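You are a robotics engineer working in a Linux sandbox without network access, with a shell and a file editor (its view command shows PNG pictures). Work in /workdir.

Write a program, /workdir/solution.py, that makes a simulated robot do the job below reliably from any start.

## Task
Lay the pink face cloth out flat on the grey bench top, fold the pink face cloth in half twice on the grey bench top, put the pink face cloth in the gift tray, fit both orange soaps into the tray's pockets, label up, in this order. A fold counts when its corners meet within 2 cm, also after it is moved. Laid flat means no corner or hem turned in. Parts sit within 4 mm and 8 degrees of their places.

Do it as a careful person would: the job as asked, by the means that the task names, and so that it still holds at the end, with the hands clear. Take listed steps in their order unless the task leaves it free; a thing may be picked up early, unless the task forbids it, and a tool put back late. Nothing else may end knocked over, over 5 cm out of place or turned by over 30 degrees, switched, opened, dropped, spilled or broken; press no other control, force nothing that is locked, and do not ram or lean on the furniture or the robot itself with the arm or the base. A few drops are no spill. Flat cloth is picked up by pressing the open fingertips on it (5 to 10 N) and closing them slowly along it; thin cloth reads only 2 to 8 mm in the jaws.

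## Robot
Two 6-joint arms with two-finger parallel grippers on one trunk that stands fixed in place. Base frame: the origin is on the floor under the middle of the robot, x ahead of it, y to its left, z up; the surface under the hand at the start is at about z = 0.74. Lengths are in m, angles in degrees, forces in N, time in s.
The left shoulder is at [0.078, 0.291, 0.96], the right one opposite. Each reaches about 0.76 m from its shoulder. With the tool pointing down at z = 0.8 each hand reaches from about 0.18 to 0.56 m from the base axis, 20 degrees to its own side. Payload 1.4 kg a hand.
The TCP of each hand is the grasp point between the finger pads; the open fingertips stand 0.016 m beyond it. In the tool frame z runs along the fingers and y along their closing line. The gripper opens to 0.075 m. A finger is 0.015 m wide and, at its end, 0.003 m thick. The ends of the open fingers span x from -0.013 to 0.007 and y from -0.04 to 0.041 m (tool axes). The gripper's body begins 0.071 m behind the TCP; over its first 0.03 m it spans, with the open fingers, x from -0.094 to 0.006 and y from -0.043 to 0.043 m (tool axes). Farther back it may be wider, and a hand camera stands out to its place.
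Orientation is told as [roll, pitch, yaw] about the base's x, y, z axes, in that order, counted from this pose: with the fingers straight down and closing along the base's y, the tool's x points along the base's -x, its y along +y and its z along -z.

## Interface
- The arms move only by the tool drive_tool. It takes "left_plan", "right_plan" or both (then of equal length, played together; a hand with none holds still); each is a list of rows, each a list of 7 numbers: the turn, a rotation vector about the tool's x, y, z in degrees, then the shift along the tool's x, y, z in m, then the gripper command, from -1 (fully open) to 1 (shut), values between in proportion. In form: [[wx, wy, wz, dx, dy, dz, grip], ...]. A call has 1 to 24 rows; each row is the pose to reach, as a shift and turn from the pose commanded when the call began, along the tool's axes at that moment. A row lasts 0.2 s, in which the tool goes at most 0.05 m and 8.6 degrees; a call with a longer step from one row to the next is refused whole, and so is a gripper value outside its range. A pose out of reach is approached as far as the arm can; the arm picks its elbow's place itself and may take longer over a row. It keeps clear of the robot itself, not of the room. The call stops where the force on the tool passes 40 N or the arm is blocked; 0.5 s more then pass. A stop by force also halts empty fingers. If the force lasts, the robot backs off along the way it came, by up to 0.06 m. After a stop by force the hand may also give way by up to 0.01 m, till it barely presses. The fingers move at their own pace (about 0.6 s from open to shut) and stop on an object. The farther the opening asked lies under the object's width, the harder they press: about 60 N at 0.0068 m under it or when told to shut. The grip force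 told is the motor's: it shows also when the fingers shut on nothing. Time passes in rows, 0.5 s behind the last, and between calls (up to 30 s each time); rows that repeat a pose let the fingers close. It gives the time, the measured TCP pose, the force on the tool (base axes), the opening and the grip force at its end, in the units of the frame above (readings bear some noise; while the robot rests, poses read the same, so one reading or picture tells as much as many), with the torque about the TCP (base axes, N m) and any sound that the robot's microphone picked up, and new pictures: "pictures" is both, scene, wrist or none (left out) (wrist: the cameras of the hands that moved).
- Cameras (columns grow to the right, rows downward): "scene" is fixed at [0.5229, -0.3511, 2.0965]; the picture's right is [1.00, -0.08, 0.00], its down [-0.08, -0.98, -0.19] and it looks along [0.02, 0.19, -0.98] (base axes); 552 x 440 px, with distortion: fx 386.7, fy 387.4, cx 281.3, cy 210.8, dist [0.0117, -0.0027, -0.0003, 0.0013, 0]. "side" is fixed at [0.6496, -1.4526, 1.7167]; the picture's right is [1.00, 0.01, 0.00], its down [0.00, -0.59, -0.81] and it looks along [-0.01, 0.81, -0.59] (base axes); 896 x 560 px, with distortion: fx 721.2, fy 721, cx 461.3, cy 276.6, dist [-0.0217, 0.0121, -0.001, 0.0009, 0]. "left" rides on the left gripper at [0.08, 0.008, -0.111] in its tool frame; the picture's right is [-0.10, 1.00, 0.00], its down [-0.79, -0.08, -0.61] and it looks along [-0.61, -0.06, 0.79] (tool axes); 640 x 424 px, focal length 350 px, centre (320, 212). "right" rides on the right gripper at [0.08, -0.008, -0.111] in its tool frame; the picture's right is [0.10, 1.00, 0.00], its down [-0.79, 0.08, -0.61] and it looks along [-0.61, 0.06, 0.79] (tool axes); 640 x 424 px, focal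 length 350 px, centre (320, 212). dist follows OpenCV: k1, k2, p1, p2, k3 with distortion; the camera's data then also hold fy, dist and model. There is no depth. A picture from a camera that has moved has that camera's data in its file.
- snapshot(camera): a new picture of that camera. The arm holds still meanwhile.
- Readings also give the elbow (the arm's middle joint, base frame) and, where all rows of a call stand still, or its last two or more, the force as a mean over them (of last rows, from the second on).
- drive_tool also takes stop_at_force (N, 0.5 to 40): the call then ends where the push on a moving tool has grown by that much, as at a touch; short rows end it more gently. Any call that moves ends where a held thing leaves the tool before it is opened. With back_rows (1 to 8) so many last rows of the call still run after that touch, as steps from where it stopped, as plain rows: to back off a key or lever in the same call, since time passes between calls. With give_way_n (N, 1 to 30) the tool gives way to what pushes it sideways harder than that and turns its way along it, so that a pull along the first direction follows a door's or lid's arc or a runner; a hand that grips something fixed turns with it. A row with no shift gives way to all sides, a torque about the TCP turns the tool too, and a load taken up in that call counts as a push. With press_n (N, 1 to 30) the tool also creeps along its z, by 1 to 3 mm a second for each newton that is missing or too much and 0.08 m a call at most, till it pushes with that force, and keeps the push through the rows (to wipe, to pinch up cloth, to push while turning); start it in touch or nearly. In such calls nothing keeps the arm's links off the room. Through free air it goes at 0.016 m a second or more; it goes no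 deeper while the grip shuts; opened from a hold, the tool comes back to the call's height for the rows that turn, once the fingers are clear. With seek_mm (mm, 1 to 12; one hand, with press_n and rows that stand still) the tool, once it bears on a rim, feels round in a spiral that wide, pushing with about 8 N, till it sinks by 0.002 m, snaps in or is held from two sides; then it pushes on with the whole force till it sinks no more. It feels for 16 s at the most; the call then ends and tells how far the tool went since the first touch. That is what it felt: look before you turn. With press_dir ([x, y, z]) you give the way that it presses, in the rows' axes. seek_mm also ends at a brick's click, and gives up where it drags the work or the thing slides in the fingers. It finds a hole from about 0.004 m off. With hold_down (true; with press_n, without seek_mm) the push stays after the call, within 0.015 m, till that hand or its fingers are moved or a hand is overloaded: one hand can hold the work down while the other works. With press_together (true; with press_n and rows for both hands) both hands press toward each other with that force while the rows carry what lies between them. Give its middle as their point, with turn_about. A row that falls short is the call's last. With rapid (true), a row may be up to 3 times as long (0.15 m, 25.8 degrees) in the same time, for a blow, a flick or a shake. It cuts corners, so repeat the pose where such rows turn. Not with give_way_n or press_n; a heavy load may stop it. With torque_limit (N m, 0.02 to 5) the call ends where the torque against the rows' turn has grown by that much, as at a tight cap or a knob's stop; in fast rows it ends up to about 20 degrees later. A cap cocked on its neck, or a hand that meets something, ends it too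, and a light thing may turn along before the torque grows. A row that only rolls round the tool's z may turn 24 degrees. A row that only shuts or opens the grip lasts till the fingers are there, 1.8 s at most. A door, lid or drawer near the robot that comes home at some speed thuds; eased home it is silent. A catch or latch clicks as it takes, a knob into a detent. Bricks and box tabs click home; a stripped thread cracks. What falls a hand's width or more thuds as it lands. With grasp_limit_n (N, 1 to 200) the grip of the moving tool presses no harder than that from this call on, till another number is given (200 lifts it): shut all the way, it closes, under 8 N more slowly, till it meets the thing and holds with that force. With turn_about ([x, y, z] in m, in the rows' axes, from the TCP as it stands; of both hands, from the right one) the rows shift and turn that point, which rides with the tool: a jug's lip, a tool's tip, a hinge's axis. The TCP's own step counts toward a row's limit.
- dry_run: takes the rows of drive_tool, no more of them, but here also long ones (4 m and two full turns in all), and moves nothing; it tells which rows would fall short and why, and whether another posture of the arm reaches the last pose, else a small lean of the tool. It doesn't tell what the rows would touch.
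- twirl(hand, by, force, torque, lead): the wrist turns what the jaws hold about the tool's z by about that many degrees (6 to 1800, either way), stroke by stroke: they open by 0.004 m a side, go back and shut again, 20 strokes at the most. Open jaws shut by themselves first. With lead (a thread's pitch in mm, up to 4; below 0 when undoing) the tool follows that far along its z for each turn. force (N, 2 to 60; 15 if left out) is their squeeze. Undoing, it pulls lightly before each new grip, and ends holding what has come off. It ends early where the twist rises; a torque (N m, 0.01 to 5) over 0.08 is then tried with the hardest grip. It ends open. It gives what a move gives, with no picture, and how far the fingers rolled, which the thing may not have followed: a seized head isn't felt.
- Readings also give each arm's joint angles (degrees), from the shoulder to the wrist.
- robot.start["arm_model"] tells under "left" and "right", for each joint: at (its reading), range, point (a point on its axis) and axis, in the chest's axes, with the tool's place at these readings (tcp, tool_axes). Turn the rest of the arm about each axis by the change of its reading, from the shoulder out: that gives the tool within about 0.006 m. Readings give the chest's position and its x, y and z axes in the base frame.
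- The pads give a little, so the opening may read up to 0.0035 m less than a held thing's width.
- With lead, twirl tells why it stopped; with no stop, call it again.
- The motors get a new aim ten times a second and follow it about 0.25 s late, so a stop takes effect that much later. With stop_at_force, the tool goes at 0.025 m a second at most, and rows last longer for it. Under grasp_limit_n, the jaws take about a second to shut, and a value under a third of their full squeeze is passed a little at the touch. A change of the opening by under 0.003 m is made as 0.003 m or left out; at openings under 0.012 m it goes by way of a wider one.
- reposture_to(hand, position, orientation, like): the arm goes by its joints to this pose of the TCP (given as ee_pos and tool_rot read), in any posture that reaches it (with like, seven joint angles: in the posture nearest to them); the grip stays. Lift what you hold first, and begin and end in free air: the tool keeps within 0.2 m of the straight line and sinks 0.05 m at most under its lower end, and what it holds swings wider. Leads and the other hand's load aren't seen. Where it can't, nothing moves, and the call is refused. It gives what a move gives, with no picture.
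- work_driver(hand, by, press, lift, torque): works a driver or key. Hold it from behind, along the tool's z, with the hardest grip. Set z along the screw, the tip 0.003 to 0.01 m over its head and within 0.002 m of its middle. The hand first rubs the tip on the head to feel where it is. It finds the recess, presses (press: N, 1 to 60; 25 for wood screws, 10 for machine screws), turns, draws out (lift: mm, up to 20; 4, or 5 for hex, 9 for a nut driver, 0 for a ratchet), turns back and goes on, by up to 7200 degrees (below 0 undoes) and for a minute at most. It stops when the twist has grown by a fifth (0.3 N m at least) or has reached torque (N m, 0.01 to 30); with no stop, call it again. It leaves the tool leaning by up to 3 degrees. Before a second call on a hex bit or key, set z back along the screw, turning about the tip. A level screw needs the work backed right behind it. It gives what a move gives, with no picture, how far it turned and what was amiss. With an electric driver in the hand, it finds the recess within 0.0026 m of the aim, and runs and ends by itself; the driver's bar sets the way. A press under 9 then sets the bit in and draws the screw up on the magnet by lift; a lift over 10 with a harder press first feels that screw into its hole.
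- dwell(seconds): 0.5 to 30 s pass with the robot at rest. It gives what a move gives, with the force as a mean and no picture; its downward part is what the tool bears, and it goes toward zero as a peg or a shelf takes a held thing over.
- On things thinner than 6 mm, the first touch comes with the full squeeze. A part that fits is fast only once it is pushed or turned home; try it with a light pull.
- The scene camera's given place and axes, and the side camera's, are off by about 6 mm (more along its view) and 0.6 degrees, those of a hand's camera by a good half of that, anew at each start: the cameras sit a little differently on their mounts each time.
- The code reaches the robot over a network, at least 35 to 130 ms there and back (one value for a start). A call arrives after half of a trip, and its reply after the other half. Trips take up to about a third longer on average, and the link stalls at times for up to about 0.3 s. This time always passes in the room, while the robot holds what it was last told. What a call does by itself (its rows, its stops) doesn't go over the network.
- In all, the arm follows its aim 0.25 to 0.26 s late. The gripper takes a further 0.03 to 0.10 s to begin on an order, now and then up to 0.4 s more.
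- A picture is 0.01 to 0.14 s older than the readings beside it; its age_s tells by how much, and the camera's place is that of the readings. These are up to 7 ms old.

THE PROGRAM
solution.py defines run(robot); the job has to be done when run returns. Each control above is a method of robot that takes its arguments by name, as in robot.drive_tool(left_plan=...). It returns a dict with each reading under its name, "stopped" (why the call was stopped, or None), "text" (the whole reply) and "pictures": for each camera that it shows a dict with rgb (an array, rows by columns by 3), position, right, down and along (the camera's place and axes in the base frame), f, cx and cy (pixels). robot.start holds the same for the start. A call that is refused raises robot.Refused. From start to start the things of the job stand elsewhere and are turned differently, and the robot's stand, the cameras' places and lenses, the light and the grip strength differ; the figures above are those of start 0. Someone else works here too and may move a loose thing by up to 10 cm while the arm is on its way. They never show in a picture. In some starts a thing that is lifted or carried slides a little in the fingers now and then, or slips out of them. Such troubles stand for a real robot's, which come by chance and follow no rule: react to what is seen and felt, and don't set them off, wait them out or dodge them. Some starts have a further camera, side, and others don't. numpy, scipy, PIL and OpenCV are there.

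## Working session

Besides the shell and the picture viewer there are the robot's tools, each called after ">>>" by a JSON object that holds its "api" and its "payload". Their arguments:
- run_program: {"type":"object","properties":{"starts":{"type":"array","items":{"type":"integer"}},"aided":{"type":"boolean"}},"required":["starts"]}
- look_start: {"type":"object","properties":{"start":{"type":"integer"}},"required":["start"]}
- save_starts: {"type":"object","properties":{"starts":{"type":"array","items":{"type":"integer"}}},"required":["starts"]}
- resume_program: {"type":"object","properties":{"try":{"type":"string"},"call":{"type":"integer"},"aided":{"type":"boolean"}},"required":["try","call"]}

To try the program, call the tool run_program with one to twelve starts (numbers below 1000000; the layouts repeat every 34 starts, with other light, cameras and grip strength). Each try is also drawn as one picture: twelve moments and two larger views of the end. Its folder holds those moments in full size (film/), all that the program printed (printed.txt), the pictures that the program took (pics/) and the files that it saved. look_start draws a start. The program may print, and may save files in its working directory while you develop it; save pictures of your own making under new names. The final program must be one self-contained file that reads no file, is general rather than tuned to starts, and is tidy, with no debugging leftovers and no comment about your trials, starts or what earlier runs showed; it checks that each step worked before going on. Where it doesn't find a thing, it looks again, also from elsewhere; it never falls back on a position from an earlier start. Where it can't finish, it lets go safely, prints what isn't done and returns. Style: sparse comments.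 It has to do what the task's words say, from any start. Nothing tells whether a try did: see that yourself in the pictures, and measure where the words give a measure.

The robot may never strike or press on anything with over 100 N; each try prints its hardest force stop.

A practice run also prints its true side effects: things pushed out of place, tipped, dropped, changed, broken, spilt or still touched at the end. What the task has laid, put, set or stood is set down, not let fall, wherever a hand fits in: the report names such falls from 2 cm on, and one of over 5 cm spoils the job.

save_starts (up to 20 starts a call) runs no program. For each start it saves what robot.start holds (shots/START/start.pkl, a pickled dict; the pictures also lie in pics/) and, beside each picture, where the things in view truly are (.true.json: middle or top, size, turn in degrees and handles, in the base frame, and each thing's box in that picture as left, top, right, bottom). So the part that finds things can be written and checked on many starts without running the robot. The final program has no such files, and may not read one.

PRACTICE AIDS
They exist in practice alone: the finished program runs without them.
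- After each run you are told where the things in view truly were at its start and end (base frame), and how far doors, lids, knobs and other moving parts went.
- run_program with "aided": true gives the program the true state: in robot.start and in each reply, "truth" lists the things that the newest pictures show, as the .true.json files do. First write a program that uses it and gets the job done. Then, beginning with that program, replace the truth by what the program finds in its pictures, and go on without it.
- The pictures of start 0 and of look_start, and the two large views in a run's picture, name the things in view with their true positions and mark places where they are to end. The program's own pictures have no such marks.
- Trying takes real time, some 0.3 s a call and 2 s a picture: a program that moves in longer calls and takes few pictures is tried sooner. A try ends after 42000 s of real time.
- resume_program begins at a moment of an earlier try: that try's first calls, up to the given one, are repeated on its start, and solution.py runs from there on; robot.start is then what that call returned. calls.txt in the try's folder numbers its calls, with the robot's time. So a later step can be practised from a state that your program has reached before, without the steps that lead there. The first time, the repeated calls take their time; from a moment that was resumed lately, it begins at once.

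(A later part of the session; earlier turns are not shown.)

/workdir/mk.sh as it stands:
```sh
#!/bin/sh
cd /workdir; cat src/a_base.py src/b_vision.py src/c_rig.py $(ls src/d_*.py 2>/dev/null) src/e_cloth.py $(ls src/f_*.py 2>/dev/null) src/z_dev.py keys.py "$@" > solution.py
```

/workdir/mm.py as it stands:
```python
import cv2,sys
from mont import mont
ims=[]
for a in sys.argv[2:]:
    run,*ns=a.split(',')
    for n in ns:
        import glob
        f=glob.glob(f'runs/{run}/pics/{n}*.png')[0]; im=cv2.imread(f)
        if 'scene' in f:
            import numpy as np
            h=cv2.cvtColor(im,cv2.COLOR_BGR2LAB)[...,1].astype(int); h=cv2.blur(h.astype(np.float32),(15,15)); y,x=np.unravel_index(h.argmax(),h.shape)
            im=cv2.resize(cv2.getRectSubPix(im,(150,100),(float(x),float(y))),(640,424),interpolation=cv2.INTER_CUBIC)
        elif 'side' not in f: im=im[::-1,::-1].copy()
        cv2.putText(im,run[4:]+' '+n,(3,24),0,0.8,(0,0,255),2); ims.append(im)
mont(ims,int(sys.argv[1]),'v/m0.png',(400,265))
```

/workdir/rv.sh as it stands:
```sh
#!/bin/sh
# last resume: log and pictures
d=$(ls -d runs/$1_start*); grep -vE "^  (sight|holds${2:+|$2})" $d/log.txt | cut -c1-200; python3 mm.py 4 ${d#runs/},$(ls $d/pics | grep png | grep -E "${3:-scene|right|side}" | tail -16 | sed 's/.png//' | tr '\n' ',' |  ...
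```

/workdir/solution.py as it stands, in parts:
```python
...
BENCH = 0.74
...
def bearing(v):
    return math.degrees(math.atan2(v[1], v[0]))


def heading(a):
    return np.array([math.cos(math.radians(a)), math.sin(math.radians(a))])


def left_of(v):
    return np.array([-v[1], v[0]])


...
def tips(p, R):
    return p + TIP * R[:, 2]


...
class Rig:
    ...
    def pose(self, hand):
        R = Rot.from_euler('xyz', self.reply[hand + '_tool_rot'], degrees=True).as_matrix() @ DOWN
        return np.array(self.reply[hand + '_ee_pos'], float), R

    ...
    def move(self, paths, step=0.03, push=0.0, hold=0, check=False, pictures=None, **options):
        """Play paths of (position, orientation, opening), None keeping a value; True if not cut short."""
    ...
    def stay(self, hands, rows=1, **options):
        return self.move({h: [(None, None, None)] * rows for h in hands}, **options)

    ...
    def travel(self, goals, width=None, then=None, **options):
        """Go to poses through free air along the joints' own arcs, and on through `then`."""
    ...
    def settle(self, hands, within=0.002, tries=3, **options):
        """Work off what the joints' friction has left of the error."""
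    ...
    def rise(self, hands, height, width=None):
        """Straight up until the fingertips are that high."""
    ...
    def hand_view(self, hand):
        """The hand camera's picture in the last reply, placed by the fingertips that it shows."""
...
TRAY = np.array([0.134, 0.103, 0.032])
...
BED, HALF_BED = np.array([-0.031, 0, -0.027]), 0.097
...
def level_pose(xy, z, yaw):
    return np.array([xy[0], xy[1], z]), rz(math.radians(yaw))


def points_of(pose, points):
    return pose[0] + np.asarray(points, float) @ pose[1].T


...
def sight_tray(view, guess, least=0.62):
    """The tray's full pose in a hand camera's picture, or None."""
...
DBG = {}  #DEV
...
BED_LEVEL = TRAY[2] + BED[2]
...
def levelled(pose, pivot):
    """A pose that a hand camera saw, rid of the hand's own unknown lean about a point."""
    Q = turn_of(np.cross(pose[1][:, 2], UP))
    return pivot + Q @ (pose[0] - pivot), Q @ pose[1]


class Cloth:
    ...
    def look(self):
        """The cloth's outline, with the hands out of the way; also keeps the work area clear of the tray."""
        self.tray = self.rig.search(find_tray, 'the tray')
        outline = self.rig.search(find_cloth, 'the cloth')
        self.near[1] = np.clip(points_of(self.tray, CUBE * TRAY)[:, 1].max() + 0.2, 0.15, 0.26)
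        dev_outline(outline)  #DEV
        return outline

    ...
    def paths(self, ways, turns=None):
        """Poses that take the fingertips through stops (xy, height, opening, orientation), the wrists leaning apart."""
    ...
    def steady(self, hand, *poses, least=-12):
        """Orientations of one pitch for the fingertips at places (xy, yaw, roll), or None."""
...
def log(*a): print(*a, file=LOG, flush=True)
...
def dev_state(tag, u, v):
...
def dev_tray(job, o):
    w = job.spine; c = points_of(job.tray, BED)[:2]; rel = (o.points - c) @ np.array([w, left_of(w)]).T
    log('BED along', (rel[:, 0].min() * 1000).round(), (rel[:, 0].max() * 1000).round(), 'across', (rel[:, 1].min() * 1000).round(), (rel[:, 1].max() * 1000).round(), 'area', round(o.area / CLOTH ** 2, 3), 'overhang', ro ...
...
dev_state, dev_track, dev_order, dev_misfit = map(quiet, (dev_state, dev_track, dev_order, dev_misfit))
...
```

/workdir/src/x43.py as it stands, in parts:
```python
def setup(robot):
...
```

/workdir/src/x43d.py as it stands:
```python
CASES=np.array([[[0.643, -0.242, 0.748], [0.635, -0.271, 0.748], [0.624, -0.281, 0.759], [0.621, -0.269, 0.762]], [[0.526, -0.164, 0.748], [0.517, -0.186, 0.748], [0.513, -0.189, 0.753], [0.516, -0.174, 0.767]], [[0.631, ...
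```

View /workdir/v/m0.png

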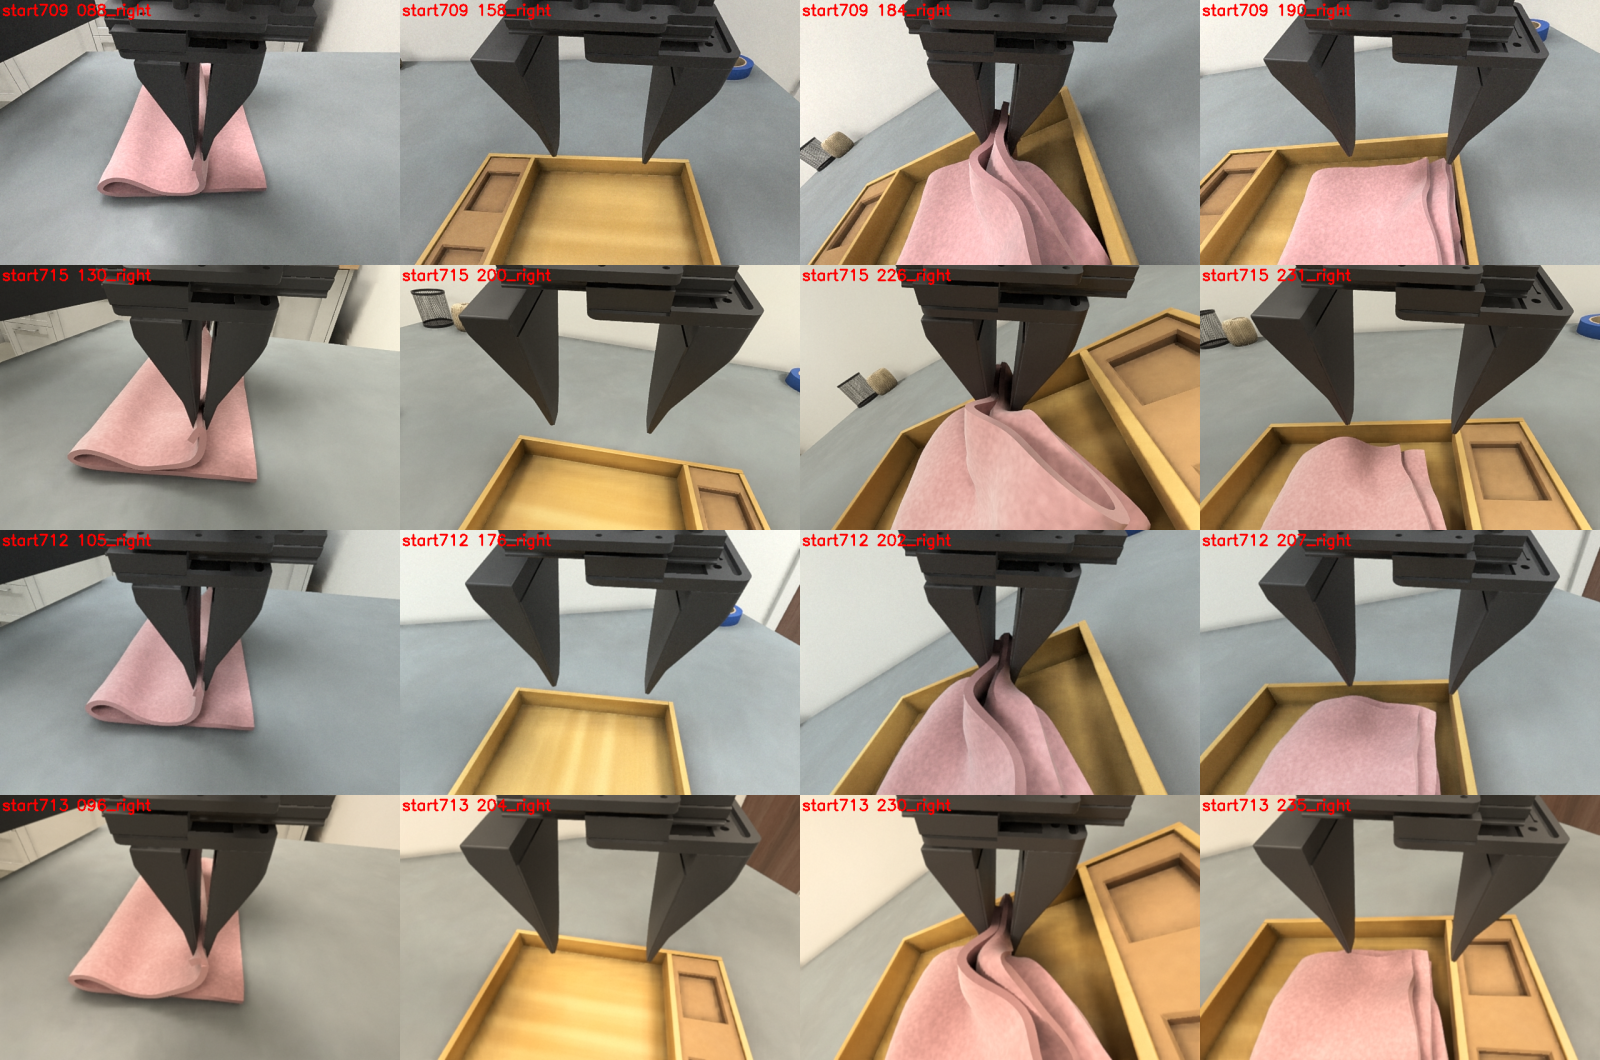

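```bash
cd /workdir && cat > src/x46.py <<'E'
def ACTIONS(L):
    go, shot, rig = L['go'], L['shot'], L['rig']
    def stroke(x, y, dx, dy, z, w=0.0):
        go((x, y, 0.05), w=w, step=0.02); go((x, y, z), w=w, hold=1); rig.settle(['right'], 0.002, 1); shot(f'on{z*1000:.0f}')
        go((x + dx, y + dy, z), w=w, hold=1, step=0.005); shot(f'slid{dx*1000:.0f},{dy*1000:.0f}')
        go((x + dx, y + dy, 0.05), w=w, step=0.012); shot('up')
    stroke(-0.02, -0.035, 0.012, 0, 0.022)
    stroke(-0.008, -0.035, -0.012, 0, 0.022)
    stroke(-0.02, -0.03, 0, -0.012, 0.022)
    stroke(-0.02, -0.035, 0.012, 0, 0.016)
    stroke(-0.008, -0.035, -0.012, 0, 0.016)
    stroke(-0.02, -0.03, 0, -0.012, 0.016)
E
./mk.sh src/x43d.py src/x43.py src/x46.py; python3 -c "import ast;ast.parse(open('solution.py').read())"
```

```text
(no output)
```

>>> {"api": "resume_program", "payload": {"try": "057_start342", "call": 174, "aided": true}}

```text
start 342: the program ran to its end; ended at 298 s after 59 calls; force stops 0; side effects: none; picture: runs/069_start342/film.png
truly, at the start (base frame, m): pink face cloth middle [0.692, 0.328, 0.758], its own corners [[0.685, 0.354, 0.743], [0.561, 0.329, 0.745], [0.607, 0.318, 0.764], [0.762, 0.249, 0.743]], 36% lying open; grey bench top top [0.595, -0.13, 0.74], turned -90.0 degrees; gift tray top [0.57, -0.204, 0.745], turned 169.0 degrees; wooden gift tray middle [0.54, -0.198, 0.756], turned 169.0 degrees; lemongrass guest soap middle [0.282, -0.235, 0.754], turned -97.0 degrees; lemongrass guest soap middle [0.273, -0.313, 0.754], turned -97.0 degrees; white soap tray middle [0.277, -0.274, 0.744], turned -97.0 degrees
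truly, at the end (base frame, m): pink face cloth middle [0.58, -0.201, 0.761], its own corners [[0.632, -0.264, 0.762], [0.632, -0.278, 0.76], [0.642, -0.27, 0.748], [0.649, -0.236, 0.748]], 25% lying open; grey bench top top [0.595, -0.13, 0.74], turned -90.0 degrees; gift tray top [0.57, -0.204, 0.745], turned 169.0 degrees; wooden gift tray middle [0.54, -0.198, 0.756], turned 169.0 degrees; lemongrass guest soap middle [0.282, -0.235, 0.754], turned -97.0 degrees; lemongrass guest soap middle [0.273, -0.313, 0.754], turned -97.0 degrees; white soap tray middle [0.277, -0.274, 0.744], turned -97.0 degrees
```

```bash
cd /workdir; ./rv.sh 069 | cut -c1-110 | head -70
```

```text
LOOK t=235/4 area=0.26 angles=[111, 125, 101, 103] open=0.25 top=0.782 oc=[[0.621, -0.269, 0.762], [0.624, -0.
ST start B[-30, 1] C[-41, 9] D[-29, 15] max=43 z [8, 8, 19, 22] A [-175, -682] top 42 t=235
BED along -64.0 77.0 across -77.0 69.0 area 0.256 overhang -0.02 tray [ 0.536 -0.2  ]
yaw -90 pitch 18
shift [0.006 0.004]
ST on22 B[-31, 0] C[-41, 10] D[-28, 15] max=44 z [8, 8, 20, 21] A [-175, -683] top 40 t=246
  on22    t=246 r p=[ 0.604 -0.225  0.782] e=[ 0.5  0.8 -0. ] rot=[  0. -18.  -6.] F=[-17.  -2.   1.] w=0.0 ff
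ST slid12,0 B[-32, -1] C[-41, 8] D[-27, 14] max=43 z [8, 8, 21, 20] A [-173, -683] top 41 t=248
  slid12,0 t=248 r p=[ 0.606 -0.217  0.782] e=[ 0.4 -3.9 -0.3] rot=[ -0. -18.  -6.] F=[-17.  -4.   1.] w=0.0 f
ST up B[-31, 0] C[-42, 8] D[-29, 14] max=44 z [8, 8, 19, 22] A [-172, -683] top 41 t=250
  up      t=250 r p=[ 0.603 -0.216  0.805] e=[-1.9 -2.2 -4.7] rot=[  0. -19.  -6.] F=[15.  2. -0.] w=0.0 ff=37
ST on22 B[-31, 0] C[-42, 8] D[-27, 14] max=44 z [10, 8, 19, 25] A [-172, -683] top 38 t=254
  on22    t=254 r p=[ 0.607 -0.214  0.781] e=[ 1.7 -0.4 -1.1] rot=[  0. -18.  -6.] F=[11.  1. -1.] w=0.0 ff=37
ST slid-12,0 B[-31, 0] C[-43, 9] D[-29, 15] max=45 z [10, 8, 19, 25] A [-172, -683] top 38 t=256
  slid-12,0 t=256 r p=[ 0.605 -0.221  0.78 ] e=[ 1.5  4.1 -1.7] rot=[  0. -18.  -6.] F=[15.  4. -1.] w=0.0 ff=
ST up B[-31, 0] C[-44, 10] D[-32, 17] max=47 z [8, 8, 19, 22] A [-172, -683] top 40 t=258
  up      t=258 r p=[ 0.601 -0.224  0.805] e=[-2.7  1.8 -4.6] rot=[  1. -19.  -6.] F=[15.  3. -0.] w=0.0 ff=37
ST on22 B[-34, 0] C[-46, 9] D[-32, 15] max=48 z [8, 8, 20, 23] A [-171, -684] top 40 t=262
  on22    t=262 r p=[ 0.603 -0.224  0.787] e=[4.2 0.6 4.4] rot=[  0. -19.  -6.] F=[-2.  1. -2.] w=0.0 ff=37.2
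ST slid0,-12 B[-34, 1] C[-45, 10] D[-31, 12] max=48 z [8, 8, 20, 21] A [-171, -685] top 39 t=264
  slid0,-12 t=264 r p=[ 0.611 -0.224  0.782] e=[ 0.9  3.6 -0.4] rot=[  1. -20.  -6.] F=[-16.  -2.   1.] w=0.0 
ST up B[-34, 0] C[-45, 9] D[-32, 12] max=47 z [8, 8, 20, 22] A [-171, -684] top 40 t=266
  up      t=266 r p=[ 0.608 -0.226  0.806] e=[-1.8  1.4 -4.1] rot=[  0. -20.  -6.] F=[-2.  1. -3.] w=0.0 ff=37
ST on16 B[-34, 1] C[-44, 10] D[-30, 14] max=47 z [9, 8, 20, 21] A [-171, -685] top 39 t=270
  on16    t=270 r p=[ 0.607 -0.225  0.779] e=[3.3 0.  2.9] rot=[  0. -19.  -6.] F=[-11.  -1.   2.] w=0.0 ff=36
ST slid12,0 B[-34, 1] C[-43, 9] D[-29, 14] max=46 z [9, 8, 21, 21] A [-171, -685] top 39 t=272
  slid12,0 t=272 r p=[ 0.607 -0.219  0.778] e=[ 1.8 -5.8  2.1] rot=[ -1. -18.  -6.] F=[-16.  -5.   2.] w=0.0 f
ST up B[-34, 0] C[-44, 9] D[-30, 13] max=47 z [8, 8, 20, 21] A [-170, -684] top 41 t=274
  up      t=274 r p=[ 0.604 -0.215  0.806] e=[-0.2 -1.9 -4.2] rot=[ -0. -20.  -6.] F=[14.  2. -1.] w=0.0 ff=36
ST on16 B[-34, 1] C[-43, 10] D[-28, 14] max=46 z [9, 8, 20, 21] A [-170, -685] top 39 t=278
  on16    t=278 r p=[ 0.605 -0.214  0.778] e=[-0.2 -0.6  1.8] rot=[ -0. -18.  -6.] F=[-17.  -3.   2.] w=0.0 ff
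ST slid-12,0 B[-34, 1] C[-43, 10] D[-28, 14] max=46 z [9, 8, 20, 22] A [-170, -685] top 38 t=281
  slid-12,0 t=281 r p=[ 0.606 -0.22   0.778] e=[1.9 5.8 2.2] rot=[  1. -19.  -6.] F=[15.  4.  0.] w=0.0 ff=37.
ST up B[-34, 1] C[-44, 10] D[-31, 13] max=47 z [8, 8, 20, 22] A [-170, -685] top 40 t=283
  up      t=283 r p=[ 0.602 -0.223  0.804] e=[-1.   2.2 -5.7] rot=[  1. -20.  -6.] F=[15.  3. -1.] w=0.0 ff=37
ST on16 B[-34, 1] C[-44, 9] D[-30, 15] max=47 z [9, 8, 21, 21] A [-170, -685] top 40 t=287
  on16    t=287 r p=[ 0.597 -0.223  0.776] e=[-1.7  1.3 -0.2] rot=[  0. -18.  -6.] F=[9. 1. 1.] w=0.0 ff=37.4
ST slid0,-12 B[-35, 0] C[-45, 6] D[-30, 10] max=46 z [9, 8, 20, 22] A [-169, -688] top 40 t=289
  slid0,-12 t=289 r p=[ 0.614 -0.222  0.779] e=[4.2 4.8 3.1] rot=[  1. -21.  -6.] F=[-16.  -1.   2.] w=0.0 ff=
ST up B[-35, -1] C[-44, 6] D[-30, 10] max=45 z [8, 8, 20, 22] A [-169, -687] top 42 t=291
  up      t=291 r p=[ 0.612 -0.224  0.81 ] e=[ 1.7  3.3 -0. ] rot=[  1. -20.  -6.] F=[-2.  1. -4.] w=0.0 ff=36
LOOK t=298/210 area=0.26 angles=[102, 127, 99, 102] open=0.25 top=0.782 oc=[[0.632, -0.264, 0.762], [0.632, -0
ST end B[-35, -1] C[-44, 6] D[-30, 10] max=45 z [8, 8, 20, 22] A [-169, -687] top 42 t=298
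BED along -62.0 78.0 across -82.0 69.0 area 0.256 overhang -0.015 tray [ 0.536 -0.2  ]
END 297.6
```

View /workdir/v/m0.png

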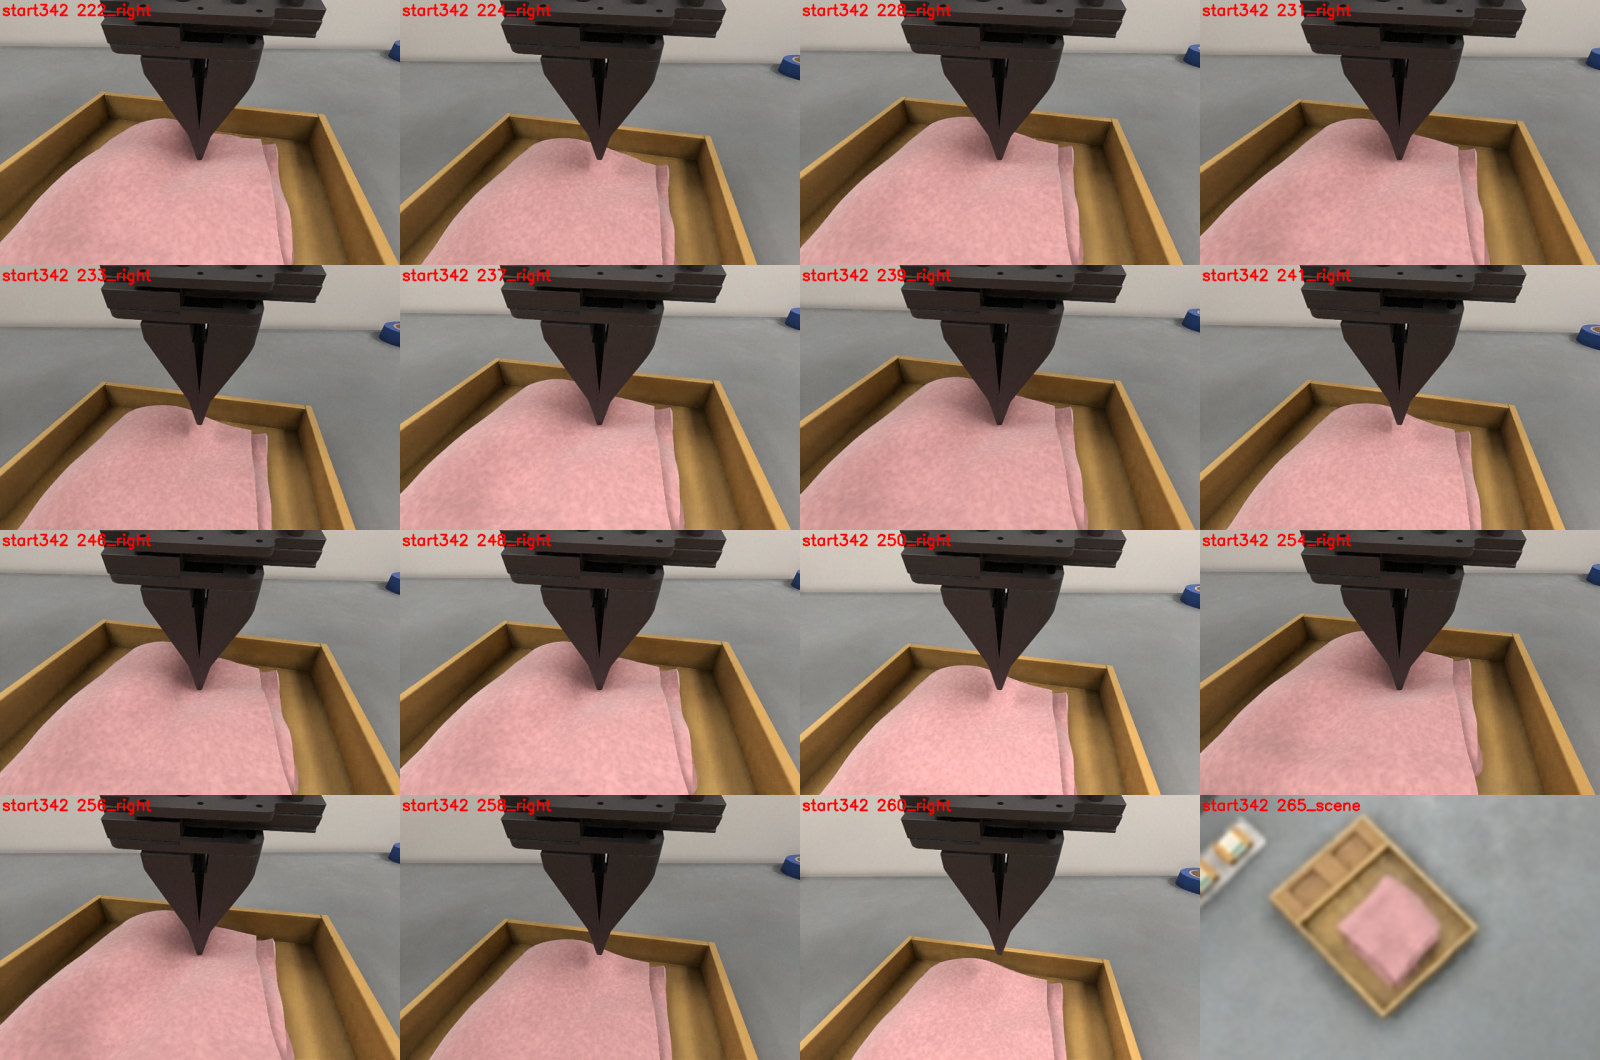

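```bash
cd /workdir && grep -E "^ST|^LOOK" runs/068_start715/log.txt | tail -5 | cut -c1-200; grep -n "" runs/068_start715/calls.txt | awk 'NR>195 && NR<222' | cut -c1-100; grep -E "^ST|^LOOK" runs/068_start712/log.txt | tail -8 | cut -c1-200;  grep -n "snapshot" runs/068_start712/calls.txt | cut -c1-100
```

```text
STOW
ST held B[-3, -5] C[-11, 0] D[-8, -3] max=11 z [5, 19, 31, 41] A [-5, -512] top 44 t=260
ST down B[0, -7] C[-6, -3] D[-3, -8] max=8 z [25, 42, 54, 64] A [-352, -440] top 69 t=274
LOOK t=282/1203 area=0.23 angles=[108, 106, 101, 105] open=0.24 top=0.796 oc=[[0.481, -0.321, 0.764], [0.479, -0.345, 0.761], [0.479, -0.344, 0.752], [0.473, -0.341, 0.748]]
ST stow B[-3, -6] C[-4, -6] D[19, -9] max=24 z [8, 12, 21, 24] A [-372, -449] top 56 t=282
196:196 271.7 s drive_tool
197:197 271.7 s dry_run
198:198 273.5 s drive_tool
199:199 274.3 s drive_tool
200:200 274.3 s dry_run
201:201 276.7 s drive_tool
202:202 276.7 s dry_run
203:203 278.3 s drive_tool
204:204 279.1 s drive_tool
205:205 279.8 s drive_tool
206:206 279.9 s dry_run
207:207 282.4 s drive_tool
208:208 282.5 s snapshot
209:209 284.2 s dry_run
210:210 287.0 s drive_tool
211:211 288.7 s drive_tool
212:212 289.7 s drive_tool
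213:213 290.6 s drive_tool
214:214 291.4 s drive_tool
215:215 293.3 s drive_tool
216:216 294.1 s drive_tool
217:217 297.2 s drive_tool
218:218 299.2 s drive_tool
219:219 299.5 s dry_run
220:220 302.9 s drive_tool
221:221 305.4 s drive_tool
ST fold1 B-A[-2, -15] C-D[10, -13] z [3, 15, 17, 3] A [482, 42] D [470, 305] top 23 t=137
LOOK t=189/650 area=0.26 angles=[94, 101, 106, 96] open=0.27 top=0.786 oc=[[0.467, 0.056, 0.766], [0.486, 0.039, 0.759], [0.488, 0.041, 0.748], [0.488, 0.055, 0.743]]
ST fold2 B[-14, 0] C[-16, 2] D[1, 21] max=26 z [3, 8, 19, 26] A [63, -487] top 46 t=189
STOW
ST held B[-2, 0] C[-8, 2] D[-10, 12] max=16 z [4, 15, 24, 37] A [47, -494] top 43 t=212
ST down B[-1, -1] C[-5, 1] D[-6, 10] max=12 z [28, 42, 51, 64] A [-104, -637] top 67 t=226
LOOK t=235/890 area=0.25 angles=[97, 135, 107, 113] open=0.25 top=0.787 oc=[[0.555, -0.338, 0.767], [0.557, -0.352, 0.754], [0.561, -0.347, 0.748], [0.567, -0.336, 0.748]]
ST stow B[-12, 2] C[-18, 4] D[-6, 11] max=19 z [8, 8, 14, 27] A [-121, -648] top 47 t=235
3:3 3.5 s snapshot
19:19 26.8 s snapshot
35:35 52.8 s snapshot
56:56 86.5 s snapshot
101:101 137.2 s snapshot
151:151 188.8 s snapshot
172:172 218.9 s snapshot
186:186 234.8 s snapshot
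228:228 293.8 s snapshot
```

```bash
cd /workdir && cat > src/x43d.py <<'E'
CASES=np.array([[[0.643, -0.242, 0.748], [0.635, -0.271, 0.748], [0.624, -0.281, 0.759], [0.621, -0.269, 0.762]],
 [[0.473, -0.341, 0.748],[0.479, -0.344, 0.752],[0.479, -0.345, 0.761],[0.481, -0.321, 0.764]],
 [[0.488, 0.055, 0.743],[0.488, 0.041, 0.748],[0.486, 0.039, 0.759],[0.467, 0.056, 0.766]]])
E
cat > src/x46.py <<'E'
def ACTIONS(L):
    go, shot, rig = L['go'], L['shot'], L['rig']
    def stroke(x, y, dx, dy, z, w=0.0):
        go((x, y, 0.06), w=w, step=0.02); go((x, y, z), w=w, hold=1); shot(f'on{z*1000:.0f}')
        go((x + dx, y + dy, z), w=w, hold=1, step=0.008); shot(f'slid{dx*1000:.0f},{dy*1000:.0f}')
        go((x + dx, y + dy, 0.06), w=w, step=0.012); shot('up')
    stroke(0.03, -0.035, -0.06, 0, 0.024)
    stroke(0.03, -0.035, -0.06, 0, 0.018)
    stroke(0.03, -0.035, -0.06, 0, 0.018)
    stroke(0.0, -0.035, -0.03, 0, 0.012)
    stroke(-0.03, -0.035, 0.04, 0, 0.018)
E
./mk.sh src/x43d.py src/x43.py src/x46.py; python3 -c "import ast;ast.parse(open('solution.py').read())"
```

```text
(no output)
```

>>> {"api": "resume_program", "payload": {"try": "068_start715", "call": 208, "aided": true}}

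```text
start 715: the program ran to its end; ended at 336 s after 46 calls; force stops 0; side effects: none; picture: runs/070_start715/film.png
truly, at the start (base frame, m): pink face cloth middle [0.524, 0.221, 0.757], its own corners [[0.512, 0.242, 0.743], [0.402, 0.179, 0.75], [0.479, 0.116, 0.748], [0.617, 0.178, 0.743]], 40% lying open; grey bench top top [0.545, -0.18, 0.74], turned -90.0 degrees; gift tray top [0.403, -0.284, 0.745], turned -84.0 degrees; wooden gift tray middle [0.407, -0.315, 0.756], turned -84.0 degrees; lemongrass guest soap middle [0.24, -0.281, 0.754], turned -90.0 degrees; lemongrass guest soap middle [0.24, -0.359, 0.754], turned -90.0 degrees; white soap tray middle [0.24, -0.32, 0.744], turned -90.0 degrees
truly, at the end (base frame, m): pink face cloth middle [0.419, -0.331, 0.768], its own corners [[0.483, -0.373, 0.776], [0.478, -0.371, 0.748], [0.481, -0.366, 0.748], [0.476, -0.359, 0.751]], 19% lying open; grey bench top top [0.545, -0.18, 0.74], turned -90.0 degrees; gift tray top [0.403, -0.284, 0.745], turned -84.0 degrees; wooden gift tray middle [0.407, -0.315, 0.756], turned -84.0 degrees; lemongrass guest soap middle [0.24, -0.281, 0.754], turned -90.0 degrees; lemongrass guest soap middle [0.24, -0.359, 0.754], turned -90.0 degrees; white soap tray middle [0.24, -0.32, 0.744], turned -90.0 degrees
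```

```bash
cd /workdir; ./rv.sh 070 | cut -c1-110 | head -70
```

```text
LOOK t=282/895 area=0.23 angles=[108, 107, 101, 103] open=0.24 top=0.796 oc=[[0.481, -0.321, 0.764], [0.479, -
ST start B[-5, -5] C[-6, -5] D[16, -13] max=24 z [8, 12, 21, 24] A [-476, -364] top 56 t=282
BED along -87.0 52.0 across -73.0 74.0 area 0.232 overhang -0.01 tray [ 0.394 -0.319]
yaw -90 pitch 0
shift [0.013 0.009]
ST on24 B[-5, -5] C[-6, -6] D[15, -14] max=23 z [8, 12, 21, 24] A [-476, -364] top 56 t=292
  on24    t=292 r p=[ 0.428 -0.254  0.784] e=[-1.4  1.7 -0.6] rot=[ 1.  0. 19.] F=[ 1. -0.  3.] w=0.0 ff=41.3
ST slid-60,0 B[-18, -3] C[-27, 2] D[-12, -9] max=27 z [8, 8, 13, 21] A [-478, -365] top 51 t=295
  slid-60,0 t=295 r p=[ 0.447 -0.31   0.785] e=[-1.9  2.9  0.1] rot=[ 0.  0. 19.] F=[-9.  1.  1.] w=0.0 ff=41.
ST up B[-18, -2] C[-27, 2] D[-14, -8] max=27 z [8, 8, 13, 22] A [-479, -365] top 54 t=297
  up      t=297 r p=[ 0.447 -0.312  0.82 ] e=[-1.5  0.8 -1. ] rot=[ 0.  0. 19.] F=[-2.  1. -3.] w=0.0 ff=41.1
ST on18 B[-18, -2] C[-27, 2] D[-14, -8] max=27 z [8, 8, 13, 22] A [-479, -365] top 54 t=301
  on18    t=301 r p=[ 0.427 -0.253  0.779] e=[-2.3  2.9 -0.3] rot=[ 1.  0. 19.] F=[ 1. -0.  3.] w=0.0 ff=41.5
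ST slid-60,0 B[-9, -4] C[-13, 1] D[-14, -7] max=15 z [10, 8, 8, 26] A [-492, -361] top 56 t=304
  slid-60,0 t=304 r p=[ 0.447 -0.31   0.779] e=[-1.4  2.9 -0.1] rot=[ 0.  0. 19.] F=[-9.  1.  2.] w=0.0 ff=41.
ST up B[-9, -4] C[-13, 1] D[-13, -6] max=14 z [11, 8, 8, 28] A [-492, -361] top 62 t=306
  up      t=306 r p=[ 0.447 -0.311  0.82 ] e=[-1.5  2.  -1. ] rot=[ 0.  0. 19.] F=[-0.  1. -4.] w=0.0 ff=41.5
ST on18 B[-9, -4] C[-13, 1] D[-13, -6] max=14 z [11, 8, 8, 28] A [-492, -361] top 62 t=310
  on18    t=310 r p=[ 0.428 -0.254  0.777] e=[-1.1  2.3 -1.8] rot=[ 0.  0. 19.] F=[-0. -0.  3.] w=0.0 ff=41.3
ST slid-60,0 B[-8, -4] C[-12, 0] D[-13, -6] max=14 z [11, 8, 8, 26] A [-493, -361] top 58 t=313
  slid-60,0 t=313 r p=[ 0.448 -0.31   0.781] e=[-0.5  2.8  1.7] rot=[ 0.  0. 19.] F=[-9.  2.  1.] w=0.0 ff=41.
ST up B[-9, -4] C[-12, 0] D[-13, -5] max=14 z [11, 8, 8, 28] A [-493, -361] top 64 t=315
  up      t=315 r p=[ 0.447 -0.312  0.82 ] e=[-1.4  0.3 -1.3] rot=[ 0.  0. 19.] F=[-1.  2. -3.] w=0.0 ff=41.7
ST on12 B[-8, -4] C[-12, 0] D[-12, -6] max=13 z [11, 8, 8, 29] A [-493, -361] top 62 t=318
  on12    t=318 r p=[ 0.436 -0.283  0.773] e=[-3.1  1.2  0.3] rot=[ 0.  0. 19.] F=[-0. -1.  4.] w=0.0 ff=41.4
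ST slid-30,0 B[-8, -3] C[-12, 1] D[-13, -5] max=14 z [11, 8, 7, 30] A [-494, -362] top 69 t=321
  slid-30,0 t=321 r p=[ 0.447 -0.31   0.774] e=[-2.   2.6  0.8] rot=[ 0.  0. 19.] F=[-10.   1.   2.] w=0.0 ff=
ST up B[-8, -3] C[-12, 1] D[-13, -4] max=13 z [11, 8, 8, 32] A [-494, -362] top 71 t=323
  up      t=323 r p=[ 0.447 -0.311  0.819] e=[-1.6  1.7 -1.7] rot=[ 0.  0. 19.] F=[-1.  1. -4.] w=0.0 ff=41.7
ST on18 B[-8, -3] C[-12, 1] D[-13, -4] max=13 z [11, 8, 8, 30] A [-494, -362] top 68 t=326
  on18    t=326 r p=[ 0.447 -0.311  0.778] e=[-1.8  1.6 -1.3] rot=[ 0.  0. 19.] F=[1. 1. 3.] w=0.0 ff=41.1
ST slid40,0 B[-8, -3] C[-12, 1] D[-16, -3] max=16 z [11, 8, 8, 36] A [-494, -362] top 70 t=329
  slid40,0 t=329 r p=[ 0.433 -0.275  0.776] e=[-2.3  0.1 -2.7] rot=[ 1.  1. 19.] F=[ 9. -0. -3.] w=0.0 ff=41.7
ST up B[-8, -3] C[-12, 1] D[-16, -3] max=16 z [11, 8, 8, 36] A [-494, -362] top 70 t=331
  up      t=331 r p=[ 0.434 -0.275  0.819] e=[-1.9 -0.  -1.8] rot=[ 0.  0. 19.] F=[-0. -1. -4.] w=0.0 ff=41.5
LOOK t=336/1070 area=0.18 angles=[91, 99, 104, 91] open=0.19 top=0.81 oc=[[0.483, -0.373, 0.776], [0.478, -0.3
ST end B[-8, -3] C[-12, 1] D[-16, -3] max=16 z [11, 8, 8, 36] A [-494, -362] top 70 t=336
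BED along -94.0 26.0 across -78.0 61.0 area 0.178 overhang -0.003 tray [ 0.394 -0.32 ]
END 336.0
```

View /workdir/v/m0.png

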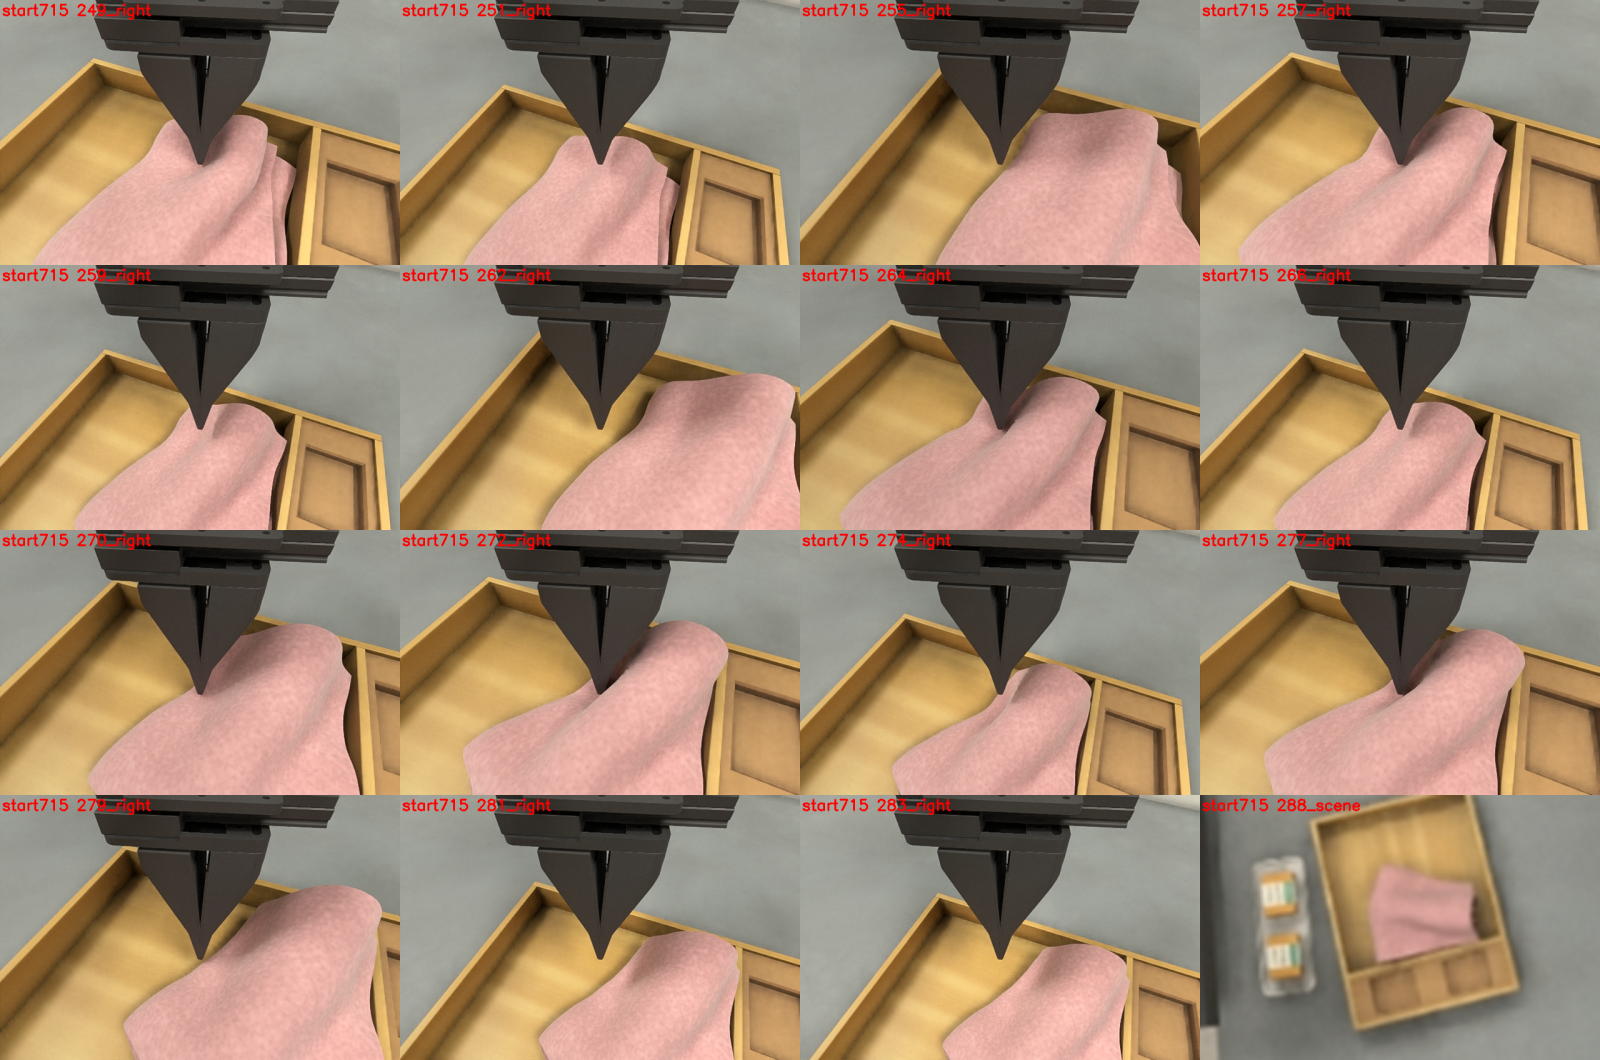

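```bash
cd /workdir && cat > src/x47.py <<'E'
def run(robot):
    try:
        rig, job, o = setup(robot); hand = 'right'
        u = job.spine; v = left_of(u); c = points_of(job.tray, BED)[:2]
        T = TRUTH['wooden gift tray']; tp = level_pose(T['centre'], 0.772, T['yaw']); tu = max((heading(T['yaw'] + t) for t in (0, 90, 180, 270)), key=lambda d: d @ u); tc = points_of(tp, BED)[:2]
        def shot(tag):
            rig.stay([hand], pictures='wrist'); dev_state(tag, tu, left_of(tu))
            oc = np.array(TRUTH['pink face cloth']['own_corners']); P = VAR['pairs']; k = [P['right'][1], P['right'][0], P['left'][0], P['left'][1]]
            p = tips(*rig.pose(hand))
            log('   wall', (((oc[k, :2] - tc) @ tu + HALF_BED) * 1000).round(), 'open', TRUTH['pink face cloth']['lies_open'], 'tip', round(1000 * ((p[:2] - job.shift[hand] - c) @ u + HALF_BED)), round(1000 * (p[2] - BENCH - BED_LEVEL)))
        R = job.steady(hand, (c + 0.08 * u, bearing(u) - 90, 0), (c, bearing(u) - 90, 0), least=-4)[0]
        rig.travel({hand: job.paths({hand: [(c + 0.06 * u - 0.03 * v, 0.075)]}, {hand: R})[hand][0][:2]}, 0.04, hold=1, pictures='wrist')
        seen = sight_tray(rig.hand_view(hand), job.tray, 0.6); log(DBG)
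        if seen is not None:
            seen = levelled(seen, tips(*rig.pose(hand))); job.shift[hand] = points_of(seen, BED)[:2] - c; log('dz', seen[0][2] - job.tray[0][2]); job.lift[hand] = seen[0][2] - BENCH - TRAY[2]
        log('shift', job.shift[hand]); shot('start')
        def go(*stops, w=0.0, step=0.006, **o):
            return rig.move(job.paths({hand: [(c + (x - HALF_BED) * u + y * v, BED_LEVEL + z, w, R) for x, y, z in stops]}), step=step, **o)
        x0 = min(((o.points - c) @ u).max() + 0.012, HALF_BED - 0.011) + HALF_BED
        go((x0, Y, 0.055), step=0.02, hold=1); rig.settle([hand], 0.002, 2); go((x0, Y, Z), hold=1); shot('down')
        for x in XS:
            go((x, Y, Z), hold=1); rig.settle([hand], 0.002, 1); shot(f'in{x*1000:.0f}')
            if x in BACK: go((x + 0.02, Y, Z), hold=1); shot('back')
        go((x + 0.02, Y, 0.06)); shot('up')
        rig.rise([hand], 0.08); o = job.look(); dev_state('end', tu, left_of(tu)); dev_tray(job, o)
    except Exception: log('  | EXC',traceback.format_exc()[-600:])
    log('END',NOW[0])
Y=-0.03; Z=0.005; XS=(0.135,0.128,0.121,0.114,0.107,0.1); BACK=(0.121,0.114,0.107,0.1)
E
./mk.sh src/x43d.py src/x43.py src/x47.py; python3 -c "import ast;ast.parse(open('solution.py').read())"
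```

```text
(no output)
```

>>> {"api": "resume_program", "payload": {"try": "068_start715", "call": 208, "aided": true}}

```text
start 715: the program ran to its end; ended at 328 s after 40 calls; force stops 0; side effects: none; picture: runs/071_start715/film.png
truly, at the start (base frame, m): pink face cloth middle [0.524, 0.221, 0.757], its own corners [[0.512, 0.242, 0.743], [0.402, 0.179, 0.75], [0.479, 0.116, 0.748], [0.617, 0.178, 0.743]], 40% lying open; grey bench top top [0.545, -0.18, 0.74], turned -90.0 degrees; gift tray top [0.403, -0.284, 0.745], turned -84.0 degrees; wooden gift tray middle [0.407, -0.315, 0.756], turned -84.0 degrees; lemongrass guest soap middle [0.24, -0.281, 0.754], turned -90.0 degrees; lemongrass guest soap middle [0.24, -0.359, 0.754], turned -90.0 degrees; white soap tray middle [0.24, -0.32, 0.744], turned -90.0 degrees
truly, at the end (base frame, m): pink face cloth middle [0.409, -0.312, 0.766], its own corners [[0.484, -0.33, 0.764], [0.481, -0.35, 0.758], [0.481, -0.345, 0.753], [0.474, -0.341, 0.748]], 20% lying open; grey bench top top [0.545, -0.18, 0.74], turned -90.0 degrees; gift tray top [0.403, -0.284, 0.745], turned -84.0 degrees; wooden gift tray middle [0.407, -0.315, 0.756], turned -84.0 degrees; lemongrass guest soap middle [0.24, -0.281, 0.754], turned -90.0 degrees; lemongrass guest soap middle [0.24, -0.359, 0.754], turned -90.0 degrees; white soap tray middle [0.24, -0.32, 0.744], turned -90.0 degrees
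```

>>> {"api": "resume_program", "payload": {"try": "057_start342", "call": 174, "aided": true}}

```text
start 342: the program ran to its end; ended at 285 s after 40 calls; force stops 0; side effects: none; picture: runs/072_start342/film.png
truly, at the start (base frame, m): pink face cloth middle [0.692, 0.328, 0.758], its own corners [[0.685, 0.354, 0.743], [0.561, 0.329, 0.745], [0.607, 0.318, 0.764], [0.762, 0.249, 0.743]], 36% lying open; grey bench top top [0.595, -0.13, 0.74], turned -90.0 degrees; gift tray top [0.57, -0.204, 0.745], turned 169.0 degrees; wooden gift tray middle [0.54, -0.198, 0.756], turned 169.0 degrees; lemongrass guest soap middle [0.282, -0.235, 0.754], turned -97.0 degrees; lemongrass guest soap middle [0.273, -0.313, 0.754], turned -97.0 degrees; white soap tray middle [0.277, -0.274, 0.744], turned -97.0 degrees
truly, at the end (base frame, m): pink face cloth middle [0.569, -0.234, 0.766], its own corners [[0.607, -0.304, 0.768], [0.615, -0.297, 0.748], [0.633, -0.275, 0.748], [0.636, -0.256, 0.749]], 21% lying open; grey bench top top [0.595, -0.13, 0.74], turned -90.0 degrees; wooden gift tray middle [0.54, -0.198, 0.756], turned 169.0 degrees; lemongrass guest soap middle [0.282, -0.235, 0.754], turned -97.0 degrees; lemongrass guest soap middle [0.273, -0.313, 0.754], turned -97.0 degrees; white soap tray middle [0.277, -0.274, 0.744], turned -97.0 degrees
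```

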